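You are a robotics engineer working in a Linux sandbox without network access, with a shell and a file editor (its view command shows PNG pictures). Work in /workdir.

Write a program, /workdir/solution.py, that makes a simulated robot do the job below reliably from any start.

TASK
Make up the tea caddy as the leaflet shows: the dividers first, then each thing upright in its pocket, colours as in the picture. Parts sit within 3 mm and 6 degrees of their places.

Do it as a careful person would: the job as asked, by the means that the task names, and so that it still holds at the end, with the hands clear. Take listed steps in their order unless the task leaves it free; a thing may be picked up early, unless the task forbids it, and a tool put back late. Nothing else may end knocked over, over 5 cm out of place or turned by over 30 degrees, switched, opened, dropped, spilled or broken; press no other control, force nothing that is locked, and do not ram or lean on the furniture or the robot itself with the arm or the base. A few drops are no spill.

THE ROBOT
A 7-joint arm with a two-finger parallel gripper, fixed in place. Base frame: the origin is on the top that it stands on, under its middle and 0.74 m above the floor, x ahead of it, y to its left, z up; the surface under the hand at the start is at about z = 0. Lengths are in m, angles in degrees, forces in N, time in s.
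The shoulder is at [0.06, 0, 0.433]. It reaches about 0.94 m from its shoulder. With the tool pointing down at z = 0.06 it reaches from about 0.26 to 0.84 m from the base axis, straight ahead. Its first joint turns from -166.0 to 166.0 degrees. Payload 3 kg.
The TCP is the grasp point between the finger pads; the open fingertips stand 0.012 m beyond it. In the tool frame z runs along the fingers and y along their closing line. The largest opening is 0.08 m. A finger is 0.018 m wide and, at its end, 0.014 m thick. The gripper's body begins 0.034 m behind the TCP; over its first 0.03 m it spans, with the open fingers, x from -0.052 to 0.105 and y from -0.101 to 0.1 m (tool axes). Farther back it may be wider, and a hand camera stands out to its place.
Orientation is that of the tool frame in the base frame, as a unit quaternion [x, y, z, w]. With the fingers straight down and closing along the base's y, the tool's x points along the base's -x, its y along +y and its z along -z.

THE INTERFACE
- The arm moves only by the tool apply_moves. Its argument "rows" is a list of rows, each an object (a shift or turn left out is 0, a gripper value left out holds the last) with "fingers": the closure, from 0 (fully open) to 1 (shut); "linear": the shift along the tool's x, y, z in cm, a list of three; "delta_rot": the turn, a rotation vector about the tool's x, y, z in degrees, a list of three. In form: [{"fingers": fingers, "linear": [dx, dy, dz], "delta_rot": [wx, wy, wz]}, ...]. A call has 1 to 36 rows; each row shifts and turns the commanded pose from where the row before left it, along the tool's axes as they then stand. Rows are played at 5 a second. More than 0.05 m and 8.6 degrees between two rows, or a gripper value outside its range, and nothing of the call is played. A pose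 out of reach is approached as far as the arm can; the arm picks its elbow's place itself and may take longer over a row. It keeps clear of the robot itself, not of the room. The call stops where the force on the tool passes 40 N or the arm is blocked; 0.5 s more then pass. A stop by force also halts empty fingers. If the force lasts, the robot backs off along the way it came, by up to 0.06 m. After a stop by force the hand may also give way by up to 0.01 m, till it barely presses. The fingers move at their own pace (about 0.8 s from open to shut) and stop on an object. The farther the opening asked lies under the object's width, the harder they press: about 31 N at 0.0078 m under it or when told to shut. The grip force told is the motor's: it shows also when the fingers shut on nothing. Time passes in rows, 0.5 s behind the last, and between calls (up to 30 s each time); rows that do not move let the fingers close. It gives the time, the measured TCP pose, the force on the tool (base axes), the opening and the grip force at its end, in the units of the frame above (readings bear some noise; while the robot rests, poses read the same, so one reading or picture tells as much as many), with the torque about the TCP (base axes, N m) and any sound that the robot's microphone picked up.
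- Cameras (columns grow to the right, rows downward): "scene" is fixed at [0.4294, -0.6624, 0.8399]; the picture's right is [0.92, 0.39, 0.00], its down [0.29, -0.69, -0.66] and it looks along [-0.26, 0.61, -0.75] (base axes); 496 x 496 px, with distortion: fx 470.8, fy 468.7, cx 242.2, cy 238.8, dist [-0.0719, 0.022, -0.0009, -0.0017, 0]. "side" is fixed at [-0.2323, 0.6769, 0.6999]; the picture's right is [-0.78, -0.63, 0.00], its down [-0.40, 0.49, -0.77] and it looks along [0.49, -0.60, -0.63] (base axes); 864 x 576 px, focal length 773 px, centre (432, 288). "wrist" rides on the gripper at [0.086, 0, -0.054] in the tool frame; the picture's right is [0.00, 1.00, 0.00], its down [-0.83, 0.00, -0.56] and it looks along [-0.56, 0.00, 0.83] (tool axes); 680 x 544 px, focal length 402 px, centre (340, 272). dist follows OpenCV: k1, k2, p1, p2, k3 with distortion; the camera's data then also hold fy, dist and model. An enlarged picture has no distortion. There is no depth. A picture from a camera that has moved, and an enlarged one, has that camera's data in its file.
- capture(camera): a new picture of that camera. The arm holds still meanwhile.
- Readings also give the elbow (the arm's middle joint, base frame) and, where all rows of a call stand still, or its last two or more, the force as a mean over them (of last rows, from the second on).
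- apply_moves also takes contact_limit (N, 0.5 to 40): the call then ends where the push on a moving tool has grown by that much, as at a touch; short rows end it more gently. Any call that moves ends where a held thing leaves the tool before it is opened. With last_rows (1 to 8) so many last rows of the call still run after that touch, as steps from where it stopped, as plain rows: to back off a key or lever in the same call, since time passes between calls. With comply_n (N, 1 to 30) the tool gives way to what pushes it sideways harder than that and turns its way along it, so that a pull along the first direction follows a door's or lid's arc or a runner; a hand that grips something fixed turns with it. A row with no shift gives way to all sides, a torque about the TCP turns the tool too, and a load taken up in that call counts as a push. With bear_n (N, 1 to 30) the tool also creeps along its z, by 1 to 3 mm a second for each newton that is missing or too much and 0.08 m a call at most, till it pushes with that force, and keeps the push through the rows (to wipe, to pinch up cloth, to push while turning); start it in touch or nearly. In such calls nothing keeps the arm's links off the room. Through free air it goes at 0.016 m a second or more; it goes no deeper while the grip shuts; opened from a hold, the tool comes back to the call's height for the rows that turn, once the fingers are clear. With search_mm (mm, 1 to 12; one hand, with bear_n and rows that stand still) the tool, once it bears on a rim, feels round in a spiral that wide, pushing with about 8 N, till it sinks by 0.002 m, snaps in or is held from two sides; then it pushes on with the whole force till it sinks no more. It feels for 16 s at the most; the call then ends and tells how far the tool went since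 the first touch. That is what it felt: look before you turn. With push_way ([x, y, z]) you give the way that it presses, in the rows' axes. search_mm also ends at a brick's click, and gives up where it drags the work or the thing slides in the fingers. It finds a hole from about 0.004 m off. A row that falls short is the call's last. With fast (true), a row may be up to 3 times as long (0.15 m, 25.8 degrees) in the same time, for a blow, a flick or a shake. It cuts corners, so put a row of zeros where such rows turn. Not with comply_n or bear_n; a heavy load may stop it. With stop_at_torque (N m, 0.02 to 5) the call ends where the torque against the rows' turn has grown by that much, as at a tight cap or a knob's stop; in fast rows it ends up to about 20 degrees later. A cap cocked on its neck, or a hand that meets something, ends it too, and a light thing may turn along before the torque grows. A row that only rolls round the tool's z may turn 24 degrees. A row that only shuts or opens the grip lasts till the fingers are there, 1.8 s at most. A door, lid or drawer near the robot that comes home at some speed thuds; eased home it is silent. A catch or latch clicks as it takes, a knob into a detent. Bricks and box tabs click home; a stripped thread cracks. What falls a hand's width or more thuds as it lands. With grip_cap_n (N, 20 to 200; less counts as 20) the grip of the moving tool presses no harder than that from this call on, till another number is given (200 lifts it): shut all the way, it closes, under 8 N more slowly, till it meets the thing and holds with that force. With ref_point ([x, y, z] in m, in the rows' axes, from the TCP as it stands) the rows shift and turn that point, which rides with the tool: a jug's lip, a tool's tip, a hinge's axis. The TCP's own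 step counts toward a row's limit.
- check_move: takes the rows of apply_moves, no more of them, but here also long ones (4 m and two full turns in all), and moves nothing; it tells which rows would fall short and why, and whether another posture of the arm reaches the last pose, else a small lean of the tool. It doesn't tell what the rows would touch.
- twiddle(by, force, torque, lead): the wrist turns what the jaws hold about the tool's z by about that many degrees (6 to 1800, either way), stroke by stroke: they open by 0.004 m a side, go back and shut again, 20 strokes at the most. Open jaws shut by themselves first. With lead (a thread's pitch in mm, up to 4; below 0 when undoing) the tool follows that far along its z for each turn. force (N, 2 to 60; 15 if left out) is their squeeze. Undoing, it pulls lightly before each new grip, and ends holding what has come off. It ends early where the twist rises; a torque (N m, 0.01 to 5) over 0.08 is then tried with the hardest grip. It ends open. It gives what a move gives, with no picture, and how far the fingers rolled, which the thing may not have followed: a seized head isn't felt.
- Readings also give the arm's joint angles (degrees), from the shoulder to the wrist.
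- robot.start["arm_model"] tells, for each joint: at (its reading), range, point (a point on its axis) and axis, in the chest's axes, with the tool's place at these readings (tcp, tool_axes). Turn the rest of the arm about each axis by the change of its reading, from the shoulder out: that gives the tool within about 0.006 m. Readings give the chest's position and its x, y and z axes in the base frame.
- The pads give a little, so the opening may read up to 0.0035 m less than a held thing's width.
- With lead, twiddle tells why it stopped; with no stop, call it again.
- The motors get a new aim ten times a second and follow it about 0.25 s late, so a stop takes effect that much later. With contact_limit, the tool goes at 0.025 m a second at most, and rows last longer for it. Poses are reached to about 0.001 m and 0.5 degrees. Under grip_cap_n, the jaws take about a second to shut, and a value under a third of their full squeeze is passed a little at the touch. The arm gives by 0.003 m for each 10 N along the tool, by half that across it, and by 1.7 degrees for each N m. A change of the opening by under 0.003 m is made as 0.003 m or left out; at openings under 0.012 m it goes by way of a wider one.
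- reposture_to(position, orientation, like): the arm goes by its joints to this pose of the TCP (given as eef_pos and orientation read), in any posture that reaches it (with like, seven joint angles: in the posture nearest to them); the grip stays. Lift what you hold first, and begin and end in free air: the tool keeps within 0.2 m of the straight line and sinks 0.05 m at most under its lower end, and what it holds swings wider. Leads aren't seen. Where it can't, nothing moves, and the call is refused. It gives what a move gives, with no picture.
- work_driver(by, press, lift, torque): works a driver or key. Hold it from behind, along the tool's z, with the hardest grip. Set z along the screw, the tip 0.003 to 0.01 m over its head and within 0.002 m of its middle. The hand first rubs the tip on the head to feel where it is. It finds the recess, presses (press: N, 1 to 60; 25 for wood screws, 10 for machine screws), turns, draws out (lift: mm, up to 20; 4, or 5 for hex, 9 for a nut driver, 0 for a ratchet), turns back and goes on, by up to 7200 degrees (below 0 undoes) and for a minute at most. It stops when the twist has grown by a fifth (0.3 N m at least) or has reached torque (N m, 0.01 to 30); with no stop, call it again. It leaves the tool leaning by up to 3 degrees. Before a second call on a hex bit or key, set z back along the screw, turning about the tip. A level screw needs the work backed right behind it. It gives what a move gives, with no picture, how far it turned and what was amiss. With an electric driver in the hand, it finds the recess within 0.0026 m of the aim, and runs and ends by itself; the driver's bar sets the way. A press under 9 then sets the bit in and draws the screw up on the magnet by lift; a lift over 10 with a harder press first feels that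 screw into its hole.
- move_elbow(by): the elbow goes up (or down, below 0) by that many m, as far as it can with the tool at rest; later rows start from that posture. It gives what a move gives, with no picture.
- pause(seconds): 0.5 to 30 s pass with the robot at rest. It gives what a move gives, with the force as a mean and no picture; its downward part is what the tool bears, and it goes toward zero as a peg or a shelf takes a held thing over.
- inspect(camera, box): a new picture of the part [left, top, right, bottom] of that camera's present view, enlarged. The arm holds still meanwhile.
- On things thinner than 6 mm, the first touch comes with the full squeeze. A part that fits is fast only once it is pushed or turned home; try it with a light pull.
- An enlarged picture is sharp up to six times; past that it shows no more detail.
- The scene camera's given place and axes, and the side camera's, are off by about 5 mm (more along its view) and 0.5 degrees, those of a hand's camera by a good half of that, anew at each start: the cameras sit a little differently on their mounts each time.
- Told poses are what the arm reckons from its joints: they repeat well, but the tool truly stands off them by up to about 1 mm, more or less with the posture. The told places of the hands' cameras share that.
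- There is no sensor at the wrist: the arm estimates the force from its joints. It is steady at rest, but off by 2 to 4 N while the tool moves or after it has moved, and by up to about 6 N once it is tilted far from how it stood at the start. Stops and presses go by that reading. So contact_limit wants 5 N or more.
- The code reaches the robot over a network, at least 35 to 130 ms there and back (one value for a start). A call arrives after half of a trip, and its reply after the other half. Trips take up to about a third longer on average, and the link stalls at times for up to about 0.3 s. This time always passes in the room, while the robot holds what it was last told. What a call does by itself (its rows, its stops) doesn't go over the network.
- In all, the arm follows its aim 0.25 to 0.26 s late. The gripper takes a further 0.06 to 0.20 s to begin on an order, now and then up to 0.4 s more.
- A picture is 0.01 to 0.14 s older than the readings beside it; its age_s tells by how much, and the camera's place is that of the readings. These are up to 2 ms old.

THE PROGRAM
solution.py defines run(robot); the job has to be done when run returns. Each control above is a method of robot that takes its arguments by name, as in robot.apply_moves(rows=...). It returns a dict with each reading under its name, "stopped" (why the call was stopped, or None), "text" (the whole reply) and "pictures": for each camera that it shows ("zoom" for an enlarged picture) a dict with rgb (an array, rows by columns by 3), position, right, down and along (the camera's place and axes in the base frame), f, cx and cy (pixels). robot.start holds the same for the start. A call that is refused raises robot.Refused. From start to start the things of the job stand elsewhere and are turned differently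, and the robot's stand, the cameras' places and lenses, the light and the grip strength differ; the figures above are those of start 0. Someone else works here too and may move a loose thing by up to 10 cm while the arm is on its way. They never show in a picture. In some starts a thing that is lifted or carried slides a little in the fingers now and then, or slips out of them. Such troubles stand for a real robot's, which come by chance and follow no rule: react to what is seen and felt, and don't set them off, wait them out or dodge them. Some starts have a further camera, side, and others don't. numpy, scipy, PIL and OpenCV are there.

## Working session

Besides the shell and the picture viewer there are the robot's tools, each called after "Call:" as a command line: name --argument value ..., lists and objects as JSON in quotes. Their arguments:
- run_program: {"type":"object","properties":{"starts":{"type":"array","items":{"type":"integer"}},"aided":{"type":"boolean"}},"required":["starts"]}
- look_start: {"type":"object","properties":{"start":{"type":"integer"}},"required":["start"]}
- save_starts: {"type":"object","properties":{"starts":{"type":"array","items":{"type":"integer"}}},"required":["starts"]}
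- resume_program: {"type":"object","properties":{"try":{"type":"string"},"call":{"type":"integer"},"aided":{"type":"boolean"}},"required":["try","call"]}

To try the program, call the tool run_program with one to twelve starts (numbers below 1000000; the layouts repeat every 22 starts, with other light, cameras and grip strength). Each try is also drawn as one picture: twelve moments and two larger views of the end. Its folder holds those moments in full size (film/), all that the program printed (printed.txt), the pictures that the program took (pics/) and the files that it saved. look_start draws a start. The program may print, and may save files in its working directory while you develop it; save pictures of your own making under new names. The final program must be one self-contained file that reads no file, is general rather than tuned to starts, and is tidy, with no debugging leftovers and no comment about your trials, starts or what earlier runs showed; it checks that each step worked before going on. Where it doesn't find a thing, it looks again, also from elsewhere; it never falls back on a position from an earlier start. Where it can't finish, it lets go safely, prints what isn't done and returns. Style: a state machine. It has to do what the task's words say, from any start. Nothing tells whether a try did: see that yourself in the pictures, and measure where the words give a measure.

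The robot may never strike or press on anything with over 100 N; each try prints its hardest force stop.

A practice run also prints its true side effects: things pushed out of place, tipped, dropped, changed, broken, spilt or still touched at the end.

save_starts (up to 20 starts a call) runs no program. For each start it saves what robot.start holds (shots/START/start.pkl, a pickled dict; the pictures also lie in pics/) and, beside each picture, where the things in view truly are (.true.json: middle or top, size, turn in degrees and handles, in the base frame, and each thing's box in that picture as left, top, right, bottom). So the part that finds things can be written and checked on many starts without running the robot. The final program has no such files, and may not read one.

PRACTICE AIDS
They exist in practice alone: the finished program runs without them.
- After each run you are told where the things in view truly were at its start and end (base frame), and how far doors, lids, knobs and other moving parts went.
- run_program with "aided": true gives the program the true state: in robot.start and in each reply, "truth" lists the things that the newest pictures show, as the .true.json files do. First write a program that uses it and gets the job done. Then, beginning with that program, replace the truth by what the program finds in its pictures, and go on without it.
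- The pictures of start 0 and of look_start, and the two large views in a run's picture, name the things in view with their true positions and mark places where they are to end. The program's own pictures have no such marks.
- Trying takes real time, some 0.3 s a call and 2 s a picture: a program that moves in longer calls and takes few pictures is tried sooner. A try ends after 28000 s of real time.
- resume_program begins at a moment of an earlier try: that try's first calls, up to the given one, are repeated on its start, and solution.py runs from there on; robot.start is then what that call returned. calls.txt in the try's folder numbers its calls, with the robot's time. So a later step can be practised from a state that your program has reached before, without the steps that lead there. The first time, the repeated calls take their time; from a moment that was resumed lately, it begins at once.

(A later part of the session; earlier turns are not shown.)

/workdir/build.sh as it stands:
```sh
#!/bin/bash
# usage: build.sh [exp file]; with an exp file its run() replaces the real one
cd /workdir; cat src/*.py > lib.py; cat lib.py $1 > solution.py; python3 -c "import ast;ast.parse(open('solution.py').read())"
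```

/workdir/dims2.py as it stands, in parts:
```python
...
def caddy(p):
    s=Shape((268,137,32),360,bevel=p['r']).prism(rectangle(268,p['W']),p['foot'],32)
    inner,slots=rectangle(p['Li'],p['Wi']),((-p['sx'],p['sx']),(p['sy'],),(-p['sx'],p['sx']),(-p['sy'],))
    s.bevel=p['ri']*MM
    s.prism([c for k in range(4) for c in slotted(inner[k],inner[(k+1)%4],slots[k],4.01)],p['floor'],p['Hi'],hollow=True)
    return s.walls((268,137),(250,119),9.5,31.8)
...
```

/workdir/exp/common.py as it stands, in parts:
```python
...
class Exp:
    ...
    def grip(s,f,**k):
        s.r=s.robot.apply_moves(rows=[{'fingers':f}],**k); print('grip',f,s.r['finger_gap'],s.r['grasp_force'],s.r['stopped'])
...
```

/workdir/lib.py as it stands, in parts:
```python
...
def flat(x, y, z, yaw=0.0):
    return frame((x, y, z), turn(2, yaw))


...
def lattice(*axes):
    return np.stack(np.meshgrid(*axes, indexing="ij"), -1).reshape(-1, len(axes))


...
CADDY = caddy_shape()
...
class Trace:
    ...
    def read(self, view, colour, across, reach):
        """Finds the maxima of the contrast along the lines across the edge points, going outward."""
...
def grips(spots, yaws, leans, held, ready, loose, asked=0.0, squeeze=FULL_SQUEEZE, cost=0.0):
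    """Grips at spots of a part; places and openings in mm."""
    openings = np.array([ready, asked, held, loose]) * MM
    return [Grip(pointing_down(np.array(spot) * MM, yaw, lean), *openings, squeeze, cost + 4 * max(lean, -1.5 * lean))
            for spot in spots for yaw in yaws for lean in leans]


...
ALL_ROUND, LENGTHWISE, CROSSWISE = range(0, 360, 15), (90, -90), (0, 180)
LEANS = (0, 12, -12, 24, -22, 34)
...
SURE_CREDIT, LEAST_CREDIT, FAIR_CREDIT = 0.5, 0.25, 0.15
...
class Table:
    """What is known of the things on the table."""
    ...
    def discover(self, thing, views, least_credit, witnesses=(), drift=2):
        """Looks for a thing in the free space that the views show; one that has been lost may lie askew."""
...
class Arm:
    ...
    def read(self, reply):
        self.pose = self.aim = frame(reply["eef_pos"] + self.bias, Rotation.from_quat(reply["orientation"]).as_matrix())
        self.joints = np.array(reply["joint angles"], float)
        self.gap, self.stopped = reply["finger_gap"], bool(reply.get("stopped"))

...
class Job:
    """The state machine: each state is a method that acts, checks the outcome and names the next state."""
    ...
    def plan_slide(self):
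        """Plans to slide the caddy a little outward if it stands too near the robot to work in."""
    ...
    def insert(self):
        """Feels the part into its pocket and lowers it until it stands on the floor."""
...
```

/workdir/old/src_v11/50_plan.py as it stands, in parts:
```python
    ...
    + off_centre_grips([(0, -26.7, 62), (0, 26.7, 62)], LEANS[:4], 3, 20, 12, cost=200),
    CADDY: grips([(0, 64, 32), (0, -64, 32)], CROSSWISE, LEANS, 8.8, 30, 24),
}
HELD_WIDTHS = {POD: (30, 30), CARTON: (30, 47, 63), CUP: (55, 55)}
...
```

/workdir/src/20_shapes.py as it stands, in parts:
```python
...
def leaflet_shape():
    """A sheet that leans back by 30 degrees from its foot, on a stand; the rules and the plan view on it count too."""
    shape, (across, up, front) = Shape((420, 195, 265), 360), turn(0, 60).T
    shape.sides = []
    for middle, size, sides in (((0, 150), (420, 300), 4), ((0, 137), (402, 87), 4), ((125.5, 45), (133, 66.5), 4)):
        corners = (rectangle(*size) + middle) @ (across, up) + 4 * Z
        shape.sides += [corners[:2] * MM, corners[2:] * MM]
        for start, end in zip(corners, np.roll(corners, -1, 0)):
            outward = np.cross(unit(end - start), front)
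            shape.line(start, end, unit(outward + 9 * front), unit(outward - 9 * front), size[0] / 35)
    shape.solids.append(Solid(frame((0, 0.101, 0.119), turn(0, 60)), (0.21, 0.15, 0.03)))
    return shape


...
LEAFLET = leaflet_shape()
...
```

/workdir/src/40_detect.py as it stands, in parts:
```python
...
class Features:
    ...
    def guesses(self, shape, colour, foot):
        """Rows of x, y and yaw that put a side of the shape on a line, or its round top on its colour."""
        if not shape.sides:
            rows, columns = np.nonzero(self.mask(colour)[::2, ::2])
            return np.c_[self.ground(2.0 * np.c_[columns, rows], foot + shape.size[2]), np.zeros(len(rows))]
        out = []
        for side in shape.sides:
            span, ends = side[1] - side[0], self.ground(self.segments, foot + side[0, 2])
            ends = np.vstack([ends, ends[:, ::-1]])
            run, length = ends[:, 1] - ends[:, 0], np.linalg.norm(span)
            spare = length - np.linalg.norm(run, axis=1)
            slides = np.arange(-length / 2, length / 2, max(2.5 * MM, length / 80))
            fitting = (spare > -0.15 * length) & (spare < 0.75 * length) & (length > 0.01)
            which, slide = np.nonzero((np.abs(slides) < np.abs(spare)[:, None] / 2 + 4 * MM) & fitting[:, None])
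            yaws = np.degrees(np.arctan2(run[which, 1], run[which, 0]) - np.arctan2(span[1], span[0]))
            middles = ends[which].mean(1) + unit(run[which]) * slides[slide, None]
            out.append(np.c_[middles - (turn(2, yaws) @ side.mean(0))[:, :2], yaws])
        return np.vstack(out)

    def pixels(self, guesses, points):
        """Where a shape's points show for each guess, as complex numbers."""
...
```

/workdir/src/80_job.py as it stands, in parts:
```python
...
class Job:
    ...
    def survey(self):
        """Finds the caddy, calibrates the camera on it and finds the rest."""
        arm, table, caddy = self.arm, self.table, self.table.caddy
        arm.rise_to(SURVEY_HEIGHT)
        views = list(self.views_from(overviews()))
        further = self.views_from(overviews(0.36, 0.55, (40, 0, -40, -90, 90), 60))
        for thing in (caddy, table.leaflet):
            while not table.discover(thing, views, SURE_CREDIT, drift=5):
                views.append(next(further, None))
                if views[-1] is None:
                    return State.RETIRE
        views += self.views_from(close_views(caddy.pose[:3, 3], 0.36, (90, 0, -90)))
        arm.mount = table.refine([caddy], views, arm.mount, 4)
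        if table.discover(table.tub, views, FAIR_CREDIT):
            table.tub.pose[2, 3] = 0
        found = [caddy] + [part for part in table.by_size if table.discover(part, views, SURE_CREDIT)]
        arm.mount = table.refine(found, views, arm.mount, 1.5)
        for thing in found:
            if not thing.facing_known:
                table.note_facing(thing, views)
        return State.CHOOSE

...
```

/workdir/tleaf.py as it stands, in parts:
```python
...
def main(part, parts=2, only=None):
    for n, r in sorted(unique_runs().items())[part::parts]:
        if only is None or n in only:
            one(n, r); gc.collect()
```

```bash
cd /workdir; cp lib.py /tmp/lib_a.py; for k in 0 1; do (OMP_NUM_THREADS=1 timeout 570 python3 -c "
import sys; sys.path.insert(0,'.')
from tleaf import *
main($k,2)" > /tmp/leaf$k.txt 2>&1 &) ; done; cat src/50_plan.py | sed -n 1,120p; sed -n 300,345p src/80_job.py; sleep 420; cat /tmp/leaf[01].txt | wc -l
```

```text
# ---------------------------------------------------------------- planning

TABLE = Solid(flat(0, 0, TRAY - 0.5), (3, 3, 0.5))
ROBOT = [STAND, MAST] + TRUNK
TALLEST_PART = 0.074
ROUTE_MARGIN = 0.018
CARRY_HEIGHT = 0.095
LIGHT_SQUEEZE, FULL_SQUEEZE = 20, 200
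JOINT_WEIGHT = np.array([0.6, 0.8, 0.6, 0.6, 0.7, 0.7, 0.25])


@dataclass(eq=False)
class Grip:
    """A tool pose in a part's frame, with the openings and the greatest squeeze that go with it.

    The grip of a fallen part names the poses, in the frame of its target, in which it may be let go.
    """
    tool: np.ndarray
    ready: float
    asked: float
    held: float
    loose: float
    squeeze: float
    cost: float
    endings: list = None


def grips(spots, yaws, leans, held, ready, loose, asked=0.0, squeeze=FULL_SQUEEZE, cost=0.0):
    """Grips at spots of a part; places and openings in mm."""
    openings = np.array([ready, asked, held, loose]) * MM
    return [Grip(pointing_down(np.array(spot) * MM, yaw, lean), *openings, squeeze, cost + 4 * max(lean, -1.5 * lean))
            for spot in spots for yaw in yaws for lean in leans]


def off_centre_grips(spots, *arguments, **options):
    """Grips all round a part, at spots that turn with the tool."""
    return [grip for yaw in ALL_ROUND for grip in grips(spots @ turn(2, -yaw), [yaw], *arguments, **options)]


def righting_grips(shape, yaws, *openings, **options):
    """Grips that turn a part by a quarter, from its side onto its foot or from its top onto its side.

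    It is let go on an edge, from which it rocks onto that face.
    """
    found = []
    for grip, yaw, lean, (start, share) in product(grips([(0, 0, 0)], [0], [0], *openings, **options), yaws,
                                                   RIGHTING_LEANS, ((0, 0.65), (90, 0.3))):
        side, depth = np.sign(lean), shape.size[int(yaw % 180 == 90)]
        tilt = start + np.degrees(np.arctan2(depth, shape.size[2])) / 2
        tool = pointing_down(share * shape.size * Z, yaw, lean + side * start) @ inverse(PADS)
        tipped = shape.rested(turn(1, -side * tilt) @ turn(2, -yaw))
        found.append(replace(grip, tool=tool, endings=[flat(0, 0, 0, spin) @ tipped for spin in range(0, 360, 30)]))
    return found


def shifting_grips(shape, pose):
    """Shallow grips from above that carry a fallen part as it lies."""
    middle, found = moved(pose, shape.size * Z / 2), []
    level = middle[2] + 8 * MM if not shape.period else shape.heights(pose).max() + 3 * MM
    for axis, width in enumerate(HELD_WIDTHS[shape]):
        yaw = azimuth_of(pose[:3, axis])
        if abs(pose[2, axis]) < 0.75:
            found += grips([np.r_[middle[:2], level] / MM], (yaw - 90, yaw + 90), LEANS[:4], width,
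                           width + 16, width + 16, width - 2.3 if shape is CARTON else 0, LIGHT_SQUEEZE)
    return [replace(grip, tool=inverse(pose) @ grip.tool, endings=[frame()]) for grip in found]


ALL_ROUND, LENGTHWISE, CROSSWISE = range(0, 360, 15), (90, -90), (0, 180)
LEANS = (0, 12, -12, 24, -22, 34)
RIGHTING_LEANS = (84, 78, 72, 66, -42, -48, -54)
GRIPS = {
    LONG_DIVIDER: grips([(0, 0, 22)], CROSSWISE, LEANS, 4.2, 26, 18),
    SHORT_DIVIDER: grips([(-9, 0, 22)], CROSSWISE, LEANS, 4.2, 26, 18),
    BLOCK: grips([(0, 0, 36)], LENGTHWISE, LEANS[:3], 38.2, 56, 52)
    + grips([(0, 0, 37)], CROSSWISE, LEANS[:3], 47, 64, 56, cost=60),
    POD: grips([(0, 0, 32.2)], ALL_ROUND, LEANS + (45,), 32, 48, 42, squeeze=LIGHT_SQUEEZE)
    + grips([(0, 0, 36.7)], ALL_ROUND, LEANS + (55,), 32, 44, 42, squeeze=LIGHT_SQUEEZE, cost=100)
    + off_centre_grips([(-10, 0, 35)], (-29,), 32, 44, 42, squeeze=LIGHT_SQUEEZE, cost=600),
    CARTON: grips([(0, 0, 58)], CROSSWISE, LEANS, 47, 64, 56, asked=45)
    + grips([(0, 0, 65)], LENGTHWISE, LEANS, 30, 44, 38, asked=28, cost=120),
    POT: grips([(0, 0, 43)], LENGTHWISE, LEANS[:3], 73.6, 56, 62, asked=80)
    + grips([(52, 0, 43), (-52, 0, 43)], LENGTHWISE, LEANS[:3], 3.9, 20, 14, cost=200),
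    LID: grips([(0, 0, 27)], ALL_ROUND, LEANS[:4], 17, 36, 28)
    + grips([(0, 0, 33)], ALL_ROUND, LEANS, 17, 36, 28, cost=300),
    CUP: grips([(0, 0, 60)], ALL_ROUND, LEANS, 55.5, 74, 64)
    + grips([(0, 0, 65)], ALL_ROUND, LEANS, 55.5, 70, 64, cost=40)
    + off_centre_grips([(0, -26.7, 62), (0, 26.7, 62)], LEANS[:4], 3, 20, 12, cost=200),
    CADDY: grips(lattice([0], [64, -64], [32]), CROSSWISE, LEANS, 8.8, 30, 24)
    + grips(lattice([80, -80], [64, -64], [32]), CROSSWISE, LEANS, 8.8, 30, 24, cost=400),
}
HELD_WIDTHS = {POD: (30, 30), CARTON: (30, 47, 63), CUP: (55, 55)}
RIGHTING_GRIPS = {
    POD: righting_grips(POD, range(0, 360, 30), 30, 46, 46, squeeze=LIGHT_SQUEEZE),
    CARTON: righting_grips(CARTON, CROSSWISE, 47, 64, 64, asked=45)
    + righting_grips(CARTON, LENGTHWISE, 30, 46, 46, asked=28),
    CUP: righting_grips(CUP, range(0, 360, 30), 55.5, 74, 74),
}


def joint_distance(a, b):
    return np.linalg.norm((a - b) * JOINT_WEIGHT, axis=-1)


def turns_of(shape, grip):
    """The poses, in the frame of its target, in which a part may be let go from a grip."""
    return grip.endings or [flat(0, 0, 0, yaw) for yaw in (range(0, 360, shape.period) if shape.period else ALL_ROUND)]


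@cache
def finger_points(opening):
    return surface_points(finger_solids(opening), 4.5 * MM)


def hand_cost(pose, opening, obstacles, own):
    """What it costs to bring the hand straight down to a pose; infinite where it would touch something."""
    near = [solid for solid in obstacles + ROBOT if solid.gap(pose[:3, 3]) < 0.22]
    fingers = least_gap(near + [TABLE], moved(pose, finger_points(opening))).min()
    body = moved(pose, HAND_BODY)
    body = least_gap(near + own + [TABLE], np.vstack([body, body + 0.04 * Z])).min()
    if fingers < 1.5 * MM or body < 4.5 * MM:
        """Plans to set a part, or a neighbour that is in its way, down on a free spot."""
        def away(other):
            return distance(other.pose, part.pose)[0]

        loose = [other for other in self.table.parts if not other.seated and other.pose is not None
                 and other.shape not in DIVIDERS and away(other) < 0.15]
        for mover in sorted(loose, key=away):
            if mover is not part and not self.plan_if(part, mover, None):
                continue
            for spot in self.table.spots_for(mover, mover.fallen)[:18 if mover.fallen else 6]:
                transfer = self.plan(mover, spot)
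                if transfer and self.plan_if(part, mover, spot):
                    return transfer
        return None

    def plan_slide(self):
        """Plans to slide the caddy a little outward if it stands too near the robot to work in."""
        caddy = self.table.caddy
        room = STAND.gap(moved(caddy.pose, CADDY.edges["point"]) * (1, 1, 0) + STAND.pose[2, 3] * Z).min()
        if room > 0.05 or caddy.setbacks >= MOST_SETBACKS - 2:
            return None
        side = np.sign(caddy.pose[:3, 1] @ caddy.pose[:3, 3])
        return self.plan(caddy, shifted(caddy.pose, min(0.04, 0.075 - room) * side * caddy.pose[:3, 1]),
                         [grip for grip in GRIPS[CADDY] if grip.tool[1, 3] * side > 0])

    # Handling

    def setback(self, reason, lost=False):
        """Gives up this try at a part, with the hand open and clear."""
        part, grip = self.transfer.part, self.transfer.grip
        print(f"{part.name}: {reason}")
        part.setbacks += 1
        part.bad_grips.append(grip)
        self.transfer.in_hand = None
        self.arm.set_gap(grip.ready)
        self.arm.rise_to(self.transfer.station.above[2, 3])
        if lost:
            part.lose()
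        return State.CHOOSE

    def approach(self):
        """Brings the open hand down to just over the part, watching the part on the way."""
        arm, part, grip = self.arm, self.transfer.part, self.transfer.grip
        planned = part.pose
        arm.set_gap(grip.ready)
        if not self.swing(self.transfer.station):
90
```

```bash
cd /workdir; sleep 30; cat /tmp/leaf[01].txt | sort -n | awk '{printf "%s | ", $0; if (NR%2==0) print ""}' | sed 's/leaf //g'; pgrep -f tleaf
```

```text
0 110 1.22 (444 60 -88) 0.09 (734 40 92) 2.3s | 0 132 1.15 (446 59 -87) 0.13 (736 22 92) 2.1s | 
0 308 0.81 (445 59 -88) 0.08 (735 45 92) 1.6s | 0 418 1.14 (441 57 -88) 0.08 (733 39 92) 2.4s | 
1 1 1.14 (458 10 -89) 0.35 (753 30 90) 2.5s | 1 111 1.09 (455 13 -90) 0.37 (754 14 90) 2.4s | 
1 309 0.90 (459 11 -89) 0.33 (755 24 90) 2.5s | 1 419 1.02 (454 14 -89) 0.36 (755 14 90) 1.6s | 
2 112 1.09 (441 149 -90) -0.29 (546 -80 171) 2.4s | 2 2 0.99 (437 155 -89) -0.31 (552 -76 172) 2.1s | 
2 200 1.15 (444 149 -90) 0.12 (742 241 90) 2.5s | 2 310 1.13 (438 152 -90) 0.02 (194 -739 0) 2.3s | 
2 420 1.12 (442 150 -89) -0.26 (539 115 90) 2.4s | 3 113 1.01 (451 -15 -87) 0.16 (748 35 92) 3.5s | 
3 201 0.98 (446 -7 -87) 0.16 (749 43 91) 3.0s | 3 3 1.14 (444 -14 -87) 0.10 (740 2 92) 3.0s | 
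3 311 1.20 (448 -14 -87) -0.14 (151 -509 0) 2.9s | 3 421 0.80 (450 -17 -87) 0.29 (746 42 92) 2.7s | 
4 114 0.88 (450 30 -91) 0.05 (740 19 89) 3.2s | 4 202 1.01 (454 29 -91) 0.34 (749 8 88) 2.9s | 
4 4 1.06 (446 27 -91) 0.27 (738 11 88) 3.4s | 4 400 1.12 (454 28 -91) 0.27 (755 20 88) 2.1s | 
4 422 1.25 (447 33 -91) -0.06 (424 499 -179) 2.6s | 5 115 0.66 (439 71 -89) -0.17 (416 538 -179) 2.1s | 
5 203 1.07 (441 65 -89) 0.07 (735 68 90) 2.0s | 5 401 0.77 (444 67 -89) 0.25 (737 37 90) 2.3s | 
5 423 0.66 (441 67 -89) -0.06 (739 111 90) 1.5s | 5 5 1.18 (439 69 -89) -0.11 (416 539 -178) 1.6s | 
6 116 0.78 (451 -225 -89) 0.21 (330 747 179) 1.8s | 6 138 1.16 (456 -234 -89) 0.22 (750 -290 90) 1.4s | 
6 204 1.14 (452 -232 -90) 0.20 (358 744 179) 1.4s | 6 402 0.51 (454 -230 -89) 0.20 (753 -395 90) 1.3s | 
6 424 0.56 (459 -228 -89) 0.18 (761 -382 90) 1.5s | 6 6 0.96 (456 -228 -89) 0.19 (758 -401 90) 1.9s | 
7 117 1.05 (449 156 -88) 0.16 (744 168 91) 2.5s | 7 205 1.29 (451 153 -89) 0.23 (746 82 91) 1.9s | 
7 403 1.08 (451 155 -88) 0.18 (745 80 91) 1.6s | 8 118 1.11 (458 107 -89) 0.30 (759 68 91) 2.7s | 
8 206 0.86 (455 110 -89) 0.25 (755 72 90) 2.4s | 8 404 0.83 (456 107 -89) 0.20 (751 80 90) 2.2s | 
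8 8 1.12 (452 105 -89) 0.28 (745 82 91) 2.5s | 9 119 1.12 (452 -17 -90) 0.28 (748 -15 89) 3.7s | 
9 207 1.26 (455 -12 -89) 0.36 (748 23 90) 3.1s | 9 405 0.28 (753 16 89) 0.24 (753 -32 89) 2.3s | 
9 9 1.04 (449 -12 -90) 0.25 (744 11 90) 2.8s | 10 10 0.97 (448 140 -91) 0.16 (744 36 88) 2.6s | 
10 120 1.20 (447 134 -92) 0.09 (738 31 88) 2.7s | 10 406 1.21 (451 135 -92) 0.19 (745 26 88) 2.7s | 
11 11 1.13 (461 66 -90) 0.38 (762 51 89) 2.5s | 11 121 1.10 (460 62 -90) 0.37 (761 62 90) 2.7s | 
11 407 1.18 (458 60 -90) 0.32 (754 61 90) 3.0s | 12 12 0.99 (446 150 -90) 0.06 (742 293 89) 2.0s | 
12 122 0.76 (442 148 -90) 0.12 (361 747 179) 2.6s | 12 408 1.19 (444 149 -90) 0.08 (746 309 89) 2.3s | 
13 123 1.20 (443 116 -90) 0.17 (351 750 -179) 1.7s | 13 13 0.65 (447 117 -90) -0.50 (666 -135 170) 1.7s | 
13 409 1.12 (449 111 -90) 0.05 (743 197 90) 1.9s | 14 124 1.04 (393 -249 -134) 0.26 (560 -508 45) 3.0s | 
14 14 0.85 (388 -250 -134) 0.23 (575 -482 45) 2.9s | 14 300 1.07 (392 -253 -134) 0.31 (570 -506 45) 2.4s | 
14 410 0.73 (389 -248 -134) 0.21 (594 -476 45) 2.7s | 15 125 0.20 (752 26 88) 0.16 (751 -16 88) 2.7s | 
15 15 1.21 (447 15 -92) 0.12 (737 0 88) 2.8s | 15 301 0.28 (740 0 88) -0.12 (149 -511 0) 3.3s | 
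15 411 1.19 (443 15 -92) -0.13 (151 -504 0) 3.2s | 16 126 0.96 (442 -46 -90) -0.19 (202 -511 0) 2.3s | 
16 16 1.31 (439 -52 -90) -0.25 (158 -207 0) 2.2s | 16 302 0.95 (439 -50 -90) -0.20 (225 -517 0) 2.5s | 
16 412 1.35 (446 -54 -89) -0.07 (537 -88 88) 2.9s | 17 127 0.94 (456 -22 -92) 0.28 (755 -37 88) 2.2s | 
17 17 0.90 (449 -26 -92) 0.21 (751 -25 88) 2.2s | 17 303 0.82 (454 -19 -91) -0.19 (180 -514 0) 2.7s | 
17 413 1.22 (448 -17 -91) 0.09 (766 -277 89) 3.2s | 18 128 0.94 (447 19 -87) 0.19 (747 32 92) 3.3s | 
18 18 1.12 (448 18 -87) 0.20 (744 15 92) 2.8s | 18 304 0.72 (443 16 -87) 0.04 (734 25 92) 1.8s | 
18 414 0.86 (446 17 -87) 0.14 (738 22 92) 2.3s | 19 129 1.04 (452 121 -90) 0.22 (747 75 90) 2.5s | 
19 19 1.16 (456 120 -90) 0.24 (748 30 89) 2.4s | 19 305 1.20 (455 123 -90) 0.27 (755 58 89) 2.6s | 
19 415 0.94 (450 120 -90) 0.19 (743 104 90) 2.5s | 20 130 0.94 (444 151 -89) -0.01 (742 38 92) 2.0s | 
20 20 1.20 (440 149 -88) 0.15 (358 751 -179) 2.4s | 20 306 1.10 (440 149 -89) -0.33 (542 -78 172) 2.2s | 
20 416 1.02 (443 147 -88) 0.05 (736 100 91) 2.3s | 21 131 0.94 (409 -218 -134) 0.22 (543 -508 45) 3.0s | 
21 21 0.84 (415 -221 -134) 0.19 (552 -503 45) 2.2s | 21 307 0.96 (419 -214 -134) 0.22 (555 -495 45) 2.8s | 
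21 417 0.78 (418 -220 -134) 0.22 (553 -507 46) 2.4s | 21 43 0.93 (413 -218 -133) 0.24 (548 -503 46) 2.7s | 
```

```bash
cd /workdir; python3 - <<'EOF'
p='src/40_detect.py'; s=open(p).read()
old='''        return np.vstack(out)

    def pixels('''
new='''        out = np.vstack(out)
        faces_robot = np.sin(np.arctan2(out[:, 1], out[:, 0]) - np.radians(out[:, 2])) > 0
        return out[faces_robot] if shape is LEAFLET else out

    def pixels('''
assert old in s
open(p,'w').write(s.replace(old,new))
p='src/20_shapes.py'; s=open(p).read()
old='''    for middle, size, sides in (((0, 150), (420, 300), 4), ((0, 137), (402, 87), 4), ((125.5, 45), (133, 66.5), 4)):'''
new='''    for middle, size in (((0, 150), (420, 300)), ((0, 137), (402, 87)), ((125.5, 45), (133, 66.5))):'''
assert old in s
open(p,'w').write(s.replace(old,new))
EOF
./build.sh exp/trace.py;  for k in 0 1; do (OMP_NUM_THREADS=1 timeout 570 python3 -c "
import sys; sys.path.insert(0,'.')
from tleaf import *
main($k,2)" > /tmp/leaf$k.txt 2>&1 &) ; done; sleep 20; while pgrep -f tleaf >/dev/null; do sleep 5; done 2>/dev/null & sleep 400;  cat /tmp/leaf[01].txt | sort -k4 -n | awk '{printf "%s | ", $0; if (NR%2==0) print ""}' | sed 's/leaf //g' | head -12;  cat /tmp/leaf[01].txt | sort -k8 -g | tail -5; cat /tmp/leaf[01].txt | wc -l
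```

```text
6 402 0.51 (454 -230 -89) -0.36 (116 70 -89) 1.4s | 9 405 0.53 (450 -10 -90) 1.4s | 
6 424 0.56 (459 -229 -89) 1.2s | 15 125 0.62 (448 13 -91) 1.4s | 
13 13 0.65 (447 117 -90) -0.50 (666 -135 170) 1.5s | 5 115 0.66 (439 71 -89) -0.45 (95 141 -91) 2.1s | 
5 423 0.66 (441 67 -89) -0.41 (99 162 -91) 1.4s | 14 410 0.70 (389 -248 -134) 1.3s | 
18 304 0.72 (443 16 -87) -0.51 (93 144 -91) 1.4s | 12 122 0.76 (442 148 -90) -0.43 (622 -86 171) 1.9s | 
5 401 0.77 (444 67 -89) -0.43 (423 -20 -175) 2.0s | 21 417 0.78 (418 -220 -134) 1.2s | 
6 116 0.78 (451 -225 -89) 1.2s | 0 308 0.81 (445 59 -88) -0.26 (114 -82 179) 1.3s | 
17 303 0.82 (454 -19 -91) 1.3s | 3 421 0.83 (453 -14 -87) 1.6s | 
8 404 0.83 (456 107 -89) -0.46 (142 10 0) 1.3s | 21 21 0.84 (415 -221 -134) 1.2s | 
14 14 0.85 (388 -250 -134) 1.3s | 18 414 0.86 (446 17 -87) -0.25 (115 -84 179) 1.7s | 
8 206 0.86 (455 110 -89) -0.47 (623 -126 170) 1.8s | 4 114 0.88 (450 30 -91) 1.6s | 
1 309 0.90 (459 11 -89) 1.2s | 17 17 0.90 (449 -26 -92) 1.2s | 
1 1 leaf 1.14 (458 10 -89) 1.6s
3 421 leaf 0.83 (453 -14 -87) 1.6s
4 114 leaf 0.88 (450 30 -91) 1.6s
9 207 leaf 1.26 (455 -12 -89) 1.6s
15 15 leaf 1.21 (447 15 -92) 1.9s
90
```

```bash
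cd /workdir; cat /tmp/leaf[01].txt | awk 'NF>9{print $8, $0}' | sort -g | tail -6; cat /tmp/leaf[01].txt | sort -n | awk '{printf "%s:%s,%s ", $1,$5,$6}' | tr -d '('; pkill -f "while pgrep"; cat exp/pull.py
```

```text
-0.25 18 414 leaf 0.86 (446 17 -87) -0.25 (115 -84 179) 1.7s
-0.25 3 3 leaf 1.14 (444 -14 -87) -0.25 (368 6 -87) 2.0s
-0.13 16 16 leaf 1.31 (439 -52 -90) -0.13 (551 -52 -90) 1.9s
-0.12 9 119 leaf 1.12 (452 -17 -90) -0.12 (573 -5 -90) 1.6s
-0.10 16 412 leaf 1.35 (446 -54 -89) -0.10 (567 -47 -89) 1.6s
-0.03 6 138 leaf 1.16 (456 -234 -89) -0.03 (451 -198 -89) 1.7s
0:444,60 0:446,59 0:445,59 0:441,57 1:458,10 1:455,13 1:459,11 1:454,14 2:441,149 2:437,155 2:444,149 2:438,152 2:442,150 3:451,-15 3:446,-7 3:444,-14 3:448,-14 3:453,-14 4:450,30 4:454,29 4:446,27 4:454,28 4:447,33 5:439,71 5:441,65 5:444,67 5:441,67 5:439,69 6:451,-225 6:456,-234 6:452,-232 6:454,-230 6:459,-229 6:456,-228 7:449,156 7:451,153 7:451,155 8:458,107 8:455,110 8:456,107 8:452,105 9:452,-17 9:455,-12 9:450,-10 9:449,-12 10:448,140 10:447,134 10:451,135 11:461,66 11:460,62 11:458,60 12:446,150 12:442,148 12:444,149 13:443,116 13:447,117 13:449,111 14:393,-249 14:388,-250 14:392,-253 14:389,-248 15:448,13 15:447,15 15:443,12 15:443,15 16:442,-46 16:439,-52 16:439,-50 16:446,-54 17:456,-22 17:449,-26 17:454,-19 17:448,-17 18:447,19 18:448,18 18:443,16 18:446,17 19:452,121 19:456,120 19:455,123 19:450,120 20:444,151 20:440,149 20:440,149 20:443,147 21:409,-218 21:415,-221 21:419,-214 21:418,-220 21:413,-218 
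_pulled = set()
def _choose(self, old=Job.choose):
    seated = sum(p.seated for p in self.table.parts); caddy = self.table.caddy
    if caddy.pose is not None and not self.missing() and seated in WHEN and seated not in _pulled:
        _pulled.add(seated); self.transfer = None
        side = np.sign(caddy.pose[:3, 1] @ caddy.pose[:3, 3])
        room = STAND.gap(moved(caddy.pose, CADDY.edges["point"]) * (1, 1, 0) + STAND.pose[2, 3] * Z).min()
        for way in np.arange(room + 0.01, 0.02, -0.01):
            self.transfer = self.plan(caddy, shifted(caddy.pose, -way * side * caddy.pose[:3, 1]), [g for g in GRIPS[CADDY] if g.tool[1, 3] * side > 0])
            if self.transfer:
                caddy.setbacks = 0; print('   PULL by', way, 'room', room, self.transfer.grip.tool[:3, 3]); return State.APPROACH
        print('   PULL impossible')
    return old(self)
WHEN = (0, 4, 11)
Job.choose = _choose
```

```bash
cd /workdir; python3 - <<'EOF'
p='src/80_job.py'; s=open(p).read()
old='''        for thing in (caddy, table.leaflet):
            while not table.discover(thing, views, SURE_CREDIT, drift=5):'''
new='''        for thing, least_credit in ((caddy, SURE_CREDIT), (table.leaflet, LEAST_CREDIT)):
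            while not table.discover(thing, views, least_credit, drift=5):'''
assert old in s
open(p,'w').write(s.replace(old,new))
EOF
./build.sh exp/trace.py
sed -n 120,229p src/50_plan.py; sed -n 345,420p src/80_job.py; ls runs | tail -5
```

```text
    if fingers < 1.5 * MM or body < 4.5 * MM:
        return np.inf
    return 25 * max(7 - fingers / MM, 0) + 6 * max(20 - body / MM, 0)


@dataclass(eq=False)
class Station:
    """A tool pose with the pose above it, and the postures up there that can go down to it."""
    pose: np.ndarray
    above: np.ndarray
    postures: np.ndarray
    costs: np.ndarray

    def nearest(self, joints, count):
        """The best postures to go to from these joint angles, and what each costs."""
        costs = self.costs + joint_distance(self.postures, joints)
        order = np.argsort(costs)[:count]
        return self.postures[order], costs[order]


class Site:
    """The surroundings of one place where the hand is to work."""

    def __init__(self, obstacles, own, tall, foot):
        self.obstacles, self.own, self.tall = obstacles, own, tall
        self.rise = max(CARRY_HEIGHT - foot, 0.06)
        self.known = {}

    def station(self, pose, opening):
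        key = (opening, *pose.round(4).flat)
            self.known[key] = self.work_out(pose, opening)

    def work_out(self, pose, opening):
        cost = hand_cost(pose, opening, self.obstacles, self.own)
        if np.isinf(cost):
            return None
        above = shifted(pose, self.rise * Z)
        postures, costs = good_postures([above, pose], self.tall)
        return Station(pose, above, postures, costs + cost) if len(costs) else None


def best_transfer(shape, options, start, target, pick, put, joints):
    """The grip, station and postures that take a part from its start pose to its target most easily."""
    best = (np.inf, None)
    for grip in sorted(options, key=lambda option: option.cost):
        if grip.cost + 60 > best[0]:
            break
        first = pick.station(start @ grip.tool, grip.ready)
        if first is None:
            continue
        costs = grip.cost + first.costs + 0.2 * joint_distance(first.postures, joints)
        if costs.min() > best[0]:
            continue
        seconds = (put.station(target @ spin @ grip.tool, grip.loose) for spin in turns_of(shape, grip))
        for second in filter(None, seconds):
            totals = costs + (joint_distance(first.postures[:, None], second.postures) + second.costs).min(1)
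            if totals.min() < best[0]:
                best = (totals.min(), (grip, replace(first, costs=totals)))
    return best[1]


def route(start, goal, tall, load, most_tilt, attempt=0):
    """Postures to pass between two postures, such that the hand and its load stay clear; None if there are none."""
    points = np.vstack([HAND_OUTLINE, load])
    ends = Postures([start, goal])
    upright = ends.rotation[0].T @ Z
    least_up = min(np.cos(np.radians(most_tilt)), (ends.rotation[1] @ upright)[2] - 0.1)
    shares = np.linspace(0, 1, 14)

    def room(joints):
        arm = Postures(joints.reshape(-1, 7))
        world = arm.on_tool(points)
        gaps = np.minimum(least_gap(tall + ROBOT, world), world[..., 2] - TALLEST_PART).min(1)
        gaps = np.minimum(gaps, arm.link_gap(tall) + 0.008)
        return np.where((arm.rotation @ upright)[:, 2] > least_up, gaps, -1).reshape(joints.shape[:-1])

    def clear(first, last):
        gaps = room(np.atleast_2d(first)[:, None] + shares[:, None] * np.atleast_2d(last - first)[:, None])
        near_ends = np.minimum(gaps[:, :1] + 0.05 * shares, gaps[:, -1:] + 0.05 * (1 - shares)) - 2 * MM
        return (gaps >= np.minimum(ROUTE_MARGIN, near_ends)).all(1)

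    if attempt < 2 and clear(start, goal)[0]:
        return []
    random, leaving, arriving = np.random.default_rng(attempt), np.empty((0, 7)), np.empty((0, 7))
    for scatter in (6, 12, 20, 30):
        vias = start + random.uniform(0, 1, (120, 1)) * (goal - start)
        vias = vias + scatter * (random.normal(size=vias.shape) - (0, 0.5, 0, 0.3, 0, 0, 0))
        vias = vias[(Postures(vias).slack() > 3) & (room(vias) > ROUTE_MARGIN + 4 * MM)]
        vias = vias[np.argsort(joint_distance(start, vias) + joint_distance(vias, goal))][:50]
        if not len(vias):
            continue
        out, back = clear(start, vias), clear(vias, goal)
        if (out & back).any():
            return [vias[out & back][0]]
        leaving, arriving = np.vstack([leaving, vias[out][:3]]), np.vstack([arriving, vias[back][:3]])
    for via in leaving if len(arriving) else ():
        onward = arriving[clear(via, arriving)]
        if len(onward):
            return [via, onward[0]]
    return None


def looking_down(camera, yaw, lean):
    """The tool pose that has the camera at a place."""
    pose = pointing_down((0, 0, 0), yaw, lean)
    return shifted(pose, np.asarray(camera) - pose[:3, :3] @ CAMERA_AT)


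        if not self.swing(self.transfer.station):
            return self.setback("no way to it")
        if not self.track(part, self.look()):
            return self.setback("not where it was", lost=True)
        if corner_error(part.shape, part.pose, planned) > 5 * MM:
            return State.CHOOSE
        tool = part.pose @ grip.tool
        over = part.shape.heights(part.pose).max() - tool[2, 3] + FINGERTIP + 12 * MM
        if not arm.go(shifted(tool, over * Z), touch=TOUCH):
            return self.setback("the hand was stopped over it")
        if not self.track(part, self.look()):
            return self.setback("not where it was", lost=True)
        return State.GRASP

    def gripping(self):
        gap, grip = self.arm.gap, self.transfer.grip
        return abs(gap - grip.held) < min(2.5 * MM, abs(gap - grip.asked))

    def grasp(self):
        arm, transfer = self.arm, self.transfer
        part, grip = transfer.part, transfer.grip
        tool = part.pose @ grip.tool
        if not arm.go(tool, 4 * MM, TOUCH) and distance(arm.pose, tool)[0] > (5 if part.fallen else 2) * MM:
            return self.setback("the fingers were stopped beside it")
        arm.set_gap(grip.asked, grip.squeeze)
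        if not self.gripping():
            return self.setback("the fingers did not close on it", lost=True)
        if part is self.table.caddy:
            return State.SLIDE
        self.table.note_free_spot(part)
        transfer.grasped = transfer.in_hand = inverse(arm.look().tool) @ part.pose
        self.look(JUST_GRASPED)
        if not (arm.rise_to(transfer.station.above[2, 3]) and self.gripping()):
            return self.setback("it did not come up", lost=True)
        self.look()
        return State.CARRY

    def slide(self):
        arm, caddy, grip = self.arm, self.table.caddy, self.transfer.grip
        self.slid, caddy.setbacks = True, caddy.setbacks + 1
        arm.go(self.transfer.spot @ grip.tool, 4 * MM, 4 * TOUCH)
        caddy.pose = arm.pose @ inverse(grip.tool)
        caddy.pose = flat(*caddy.pose[:2, 3], 0, yaw_of(caddy.pose))
        arm.set_gap(grip.loose)
        arm.rise_to(self.transfer.station.above[2, 3])
        if not self.track(caddy, self.look()):
            caddy.lose()
        return State.CHOOSE

    def dropped(self):
        self.transfer.part.pose = self.arm.pose @ self.transfer.in_hand
        return self.setback("it slipped out of the fingers", lost=True)

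    def carry(self):
        """Takes the part to over its target."""
        arm, transfer, grip = self.arm, self.transfer, self.transfer.grip
        site, choices = self.table.site(transfer.part, transfer.target), []
        as_planned = transfer.slide_since(inverse(grip.tool)) < 2 * MM
        for spin in turns_of(transfer.part.shape, grip):
            station = (site.station(transfer.target @ spin @ inverse(transfer.in_hand), grip.loose)
                       or as_planned and site.station(transfer.target @ spin @ grip.tool, grip.loose))
            if station:
                choices.append((station.nearest(arm.joints, 1)[1][0], spin, station))
        for _, transfer.spin, transfer.station in sorted(choices, key=lambda choice: choice[0])[:4]:
            arrived = self.swing(transfer.station)
            if not self.gripping():
                return self.dropped()
            if arrived:
                return State.STAND_UP if grip.endings else State.ALIGN
        return self.put_aside("no way to its place")

    def put_aside(self, reason):
        """Sends the held part to a free spot instead, to be gripped anew."""
        transfer, part = self.transfer, self.transfer.part
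        print(f"{part.name}: {reason}")
        part.setbacks += 1
045_start413
045_start424
046_start413
046_start414
046_start421
```

```bash
cd /workdir; timeout 560 python3 - <<'EOF'
from lib import *
import types, pickle
np.set_printoptions(precision=2, suppress=True, linewidth=200)
J=np.array([11.0, 7.8, 0.8, 137.1, -0.2, 35.1, 12.0])
for yaw in (-90,90):
  for x in (0.27,0.25,0.23):
    row=[]
    for k in range(0,9):
        job=Job.__new__(Job); t=job.table=Table(); job.arm=types.SimpleNamespace(joints=J); job.transfer=None
        t.leaflet.pose=flat(0.45,0,0,-90); t.caddy.pose=flat(x,0,0,yaw)
        for step in t.steps[:k]:
            for p in step: p.seat=p.place
        tr=job.plan_slide()
        row.append('-' if not tr else '%d'%(tr.grip.tool[0,3]*1000))
    print(yaw,x,row,flush=True)
EOF
```

```text
-90 0.27 ['0', '0', '0', '80', '80', '-', '-', '-', '-']
-90 0.25 ['0', '0', '0', '-80', '-80', '-', '-', '-', '-']
-90 0.23 ['0', '0', '0', '80', '80', '-', '-', '-', '-']
90 0.27 ['0', '0', '0', '0', '0', '0', '-', '-', '-']
90 0.25 ['0', '0', '0', '0', '0', '0', '-', '-', '-']
90 0.23 ['0', '0', '0', '0', '0', '0', '-', '-', '-']
```

```bash
cd /workdir; timeout 500 python3 - <<'EOF'
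import glob,pickle,numpy as np
n=0
for r in sorted(glob.glob('runs/0*_start*')):
    if int(r[5:8])<19: continue
    try: L=pickle.load(open(r+'/log.pkl','rb'))
    except Exception: continue
    if not isinstance(L,list) or not L or not isinstance(L[0],dict) or not L[0].get('truth'): continue
    n+=1; last=None; ev=[]
    for e in L:
        tr=e['truth']
        if isinstance(tr,dict): tr=tr.get('wrist',tr.get('things',tr))
        c=[x for x in tr if x['name']=='tea caddy'] if isinstance(tr,list) else []
        if c:
            p=np.array(c[0]['centre'][:2])
            if last is not None and np.linalg.norm(p-last)>0.006: ev.append((e['pic'],e['part'],tuple(np.round((p-last)*1000).astype(int).tolist())))
            last=p
    ev=[x for x in ev if not (x[1]=='caddy' and 10<x[2][0]<45 and abs(x[2][1])<30)]
    if ev: print(r,ev)
print(n)
EOF
```

```text
runs/041_start402 [(29, 'caddy', (-53, 13))]
runs/045_start413 [(9, 'caddy', (-28, 11))]
runs/046_start413 [(10, 'caddy', (-34, -8))]
runs/046_start414 [(10, 'caddy', (-80, 1))]
115
```

```bash
cd /workdir; python3 - <<'EOF'
p='src/50_plan.py'; s=open(p).read()
old='''    CADDY: grips(lattice([0], [64, -64], [32]), CROSSWISE, LEANS, 8.8, 30, 24)
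    + grips(lattice([80, -80], [64, -64], [32]), CROSSWISE, LEANS, 8.8, 30, 24, cost=400),
'''
new='''    CADDY: grips([(0, 64, 32), (0, -64, 32)], CROSSWISE, LEANS, 8.8, 30, 24),
'''
assert old in s
open(p,'w').write(s.replace(old,new))
EOF
./build.sh exp/trace.py; awk 'length>120' lib.py | wc -l; cp -r src old/src_v13
```

```text
0
```

Call:
run_program --starts '[421,425,426,427,428,429,430,431,432,433,434,435]' --aided true

```text
start 421: the program ran to its end; ended at 663 s after 500 calls; force stops 0; side effects: none; picture: runs/047_start421/film.png
truly, at the start (base frame, m): tea caddy middle [0.319, 0.0, 0.016], turned 89.0 degrees; long divider middle [0.39, 0.305, 0.015], turned -90.0 degrees; sugar pot lid middle [0.31, 0.235, 0.018], turned -90.0 degrees; short divider middle [0.34, 0.37, 0.015], turned -90.0 degrees; short divider middle [0.29, 0.37, 0.015], turned -90.0 degrees; purple coffee pod middle [0.202, -0.383, 0.02], turned -84.0 degrees; gold coffee pod middle [0.113, -0.329, 0.016], turned 32.0 degrees; teal coffee pod middle [0.262, -0.403, 0.02], turned -166.0 degrees; sugar pot middle [0.21, 0.235, 0.024], turned -90.0 degrees; pod block middle [0.21, 0.367, 0.021], turned -90.0 degrees; tea cup middle [0.284, -0.197, 0.035], turned -169.0 degrees; tea cup middle [0.273, -0.31, 0.035], turned -90.0 degrees; mint tea carton middle [0.37, -0.401, 0.036], turned -90.0 degrees; breakfast tea carton middle [0.37, -0.337, 0.036], turned -90.0 degrees; camomile tea carton middle [0.37, -0.209, 0.036], turned -90.0 degrees; jasmine tea carton middle [0.37, -0.273, 0.036], turned -90.0 degrees
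truly, at the end (base frame, m): tea caddy middle [0.319, 0.0, 0.016], turned 89.0 degrees; long divider middle [0.312, -0.001, 0.021], turned -91.0 degrees; sugar pot lid middle [0.347, -0.001, 0.057], turned -90.0 degrees; short divider middle [0.319, -0.059, 0.021], turned 179.0 degrees; short divider middle [0.32, 0.058, 0.021], turned 179.0 degrees; purple coffee pod middle [0.286, 0.0, 0.044], turned 161.0 degrees; gold coffee pod middle [0.284, -0.036, 0.044], turned -179.0 degrees; teal coffee pod middle [0.286, 0.035, 0.044], turned 118.0 degrees; sugar pot middle [0.348, -0.001, 0.03], turned -91.0 degrees; pod block middle [0.285, 0.0, 0.027], turned -90.0 degrees; tea cup middle [0.344, -0.094, 0.041], turned -49.0 degrees; tea cup middle [0.347, 0.092, 0.041], turned -57.0 degrees; mint tea carton middle [0.286, 0.078, 0.042], turned -90.0 degrees; breakfast tea carton middle [0.283, -0.108, 0.042], turned -91.0 degrees; camomile tea carton middle [0.284, -0.077, 0.042], turned -90.0 degrees; jasmine tea carton middle [0.287, 0.109, 0.042], turned -91.0 degrees
                                                                                                                                                                                                                                                                                                                                                                                                                                                                              
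                                                                                                                                                                                                                                                                                                                                                                                                                                                                                                                                                                                                                                                                                                                                                                                                                                                                                                                                                                                                                                                                                                                                                                                                                                                                                                                                                                                                                                                                                                                                                                                                                                                                                                                                                                                                                                                                                                                                                                                                                                                                               

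END calls 500 pics 174 t=663 cpu=67

start 425: the program ran to its end; ended at 688 s after 499 calls; force stops 0; side effects: none; picture: runs/047_start425/film.png
truly, at the start (base frame, m): tea caddy middle [0.284, 0.155, 0.016], turned -92.0 degrees; long divider middle [0.39, 0.455, 0.015], turned -90.0 degrees; sugar pot lid middle [0.31, 0.385, 0.018], turned -90.0 degrees; short divider middle [0.34, 0.52, 0.015], turned -90.0 degrees; short divider middle [0.29, 0.52, 0.015], turned -90.0 degrees; purple coffee pod middle [0.11, -0.262, 0.016], turned 129.0 degrees; gold coffee pod middle [0.317, -0.251, 0.02], turned 66.0 degrees; teal coffee pod middle [0.111, -0.169, 0.016], turned 44.0 degrees; sugar pot middle [0.21, 0.385, 0.024], turned -90.0 degrees; pod block middle [0.21, 0.517, 0.021], turned -90.0 degrees; tea cup middle [0.255, -0.066, 0.035], turned -175.0 degrees; tea cup middle [0.273, -0.16, 0.035], turned -90.0 degrees; mint tea carton middle [0.385, -0.257, 0.036], turned 31.0 degrees; breakfast tea carton middle [0.248, -0.244, 0.036], turned -98.0 degrees; camomile tea carton middle [0.37, -0.059, 0.036], turned -90.0 degrees; jasmine tea carton middle [0.37, -0.123, 0.036], turned -90.0 degrees
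truly, at the end (base frame, m): tea caddy middle [0.284, 0.155, 0.016], turned -92.0 degrees; long divider middle [0.291, 0.155, 0.021], turned 88.0 degrees; sugar pot lid middle [0.258, 0.156, 0.057], turned -92.0 degrees; short divider middle [0.282, 0.098, 0.021], turned -2.0 degrees; short divider middle [0.286, 0.213, 0.021], turned -2.0 degrees; purple coffee pod middle [0.318, 0.154, 0.044], turned 172.0 degrees; gold coffee pod middle [0.319, 0.19, 0.044], turned 169.0 degrees; teal coffee pod middle [0.317, 0.118, 0.044], turned 57.0 degrees; sugar pot middle [0.258, 0.157, 0.03], turned -92.0 degrees; pod block middle [0.318, 0.154, 0.027], turned -92.0 degrees; tea cup middle [0.26, 0.249, 0.041], turned -26.0 degrees; tea cup middle [0.253, 0.064, 0.041], turned 163.0 degrees; mint tea carton middle [0.317, 0.078, 0.042], turned -92.0 degrees; breakfast tea carton middle [0.323, 0.262, 0.042], turned -92.0 degrees; camomile tea carton middle [0.321, 0.23, 0.042], turned -92.0 degrees; jasmine tea carton middle [0.315, 0.046, 0.042], turned -92.0 degrees
                                                                                                                                                                                                                                                                                                                                                                                                                                                                              
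                                                                                                                                                                                                                                                                                                                                                                                                                                                                                                                                                                                                                                                                                                                                                                                                                                                                                                                                                                                                                                                                                                                                                                                                                                                                                                                                                                                                                                                                                                                                                                                                                                                                                                                                                                                                                                                                                                                                                                                                                                                                               

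END calls 499 pics 173 t=687 cpu=65

start 426: the program ran to its end; ended at 625 s after 488 calls; force stops 0; side effects: none; picture: runs/047_start426/film.png
truly, at the start (base frame, m): tea caddy middle [0.298, 0.151, 0.016], turned -94.0 degrees; long divider middle [0.39, 0.455, 0.015], turned -90.0 degrees; sugar pot lid middle [0.31, 0.385, 0.018], turned -90.0 degrees; short divider middle [0.34, 0.52, 0.015], turned -90.0 degrees; short divider middle [0.29, 0.52, 0.015], turned -90.0 degrees; purple coffee pod middle [0.177, -0.171, 0.02], turned 104.0 degrees; gold coffee pod middle [0.239, -0.266, 0.02], turned 85.0 degrees; teal coffee pod middle [0.114, -0.167, 0.016], turned -36.0 degrees; sugar pot middle [0.21, 0.385, 0.024], turned -90.0 degrees; pod block middle [0.21, 0.517, 0.021], turned -90.0 degrees; tea cup middle [0.273, -0.07, 0.035], turned -90.0 degrees; tea cup middle [0.273, -0.16, 0.035], turned -90.0 degrees; mint tea carton middle [0.29, -0.258, 0.036], turned 10.0 degrees; breakfast tea carton middle [0.358, -0.266, 0.036], turned 179.0 degrees; camomile tea carton middle [0.37, -0.059, 0.036], turned -90.0 degrees; jasmine tea carton middle [0.37, -0.123, 0.036], turned -90.0 degrees
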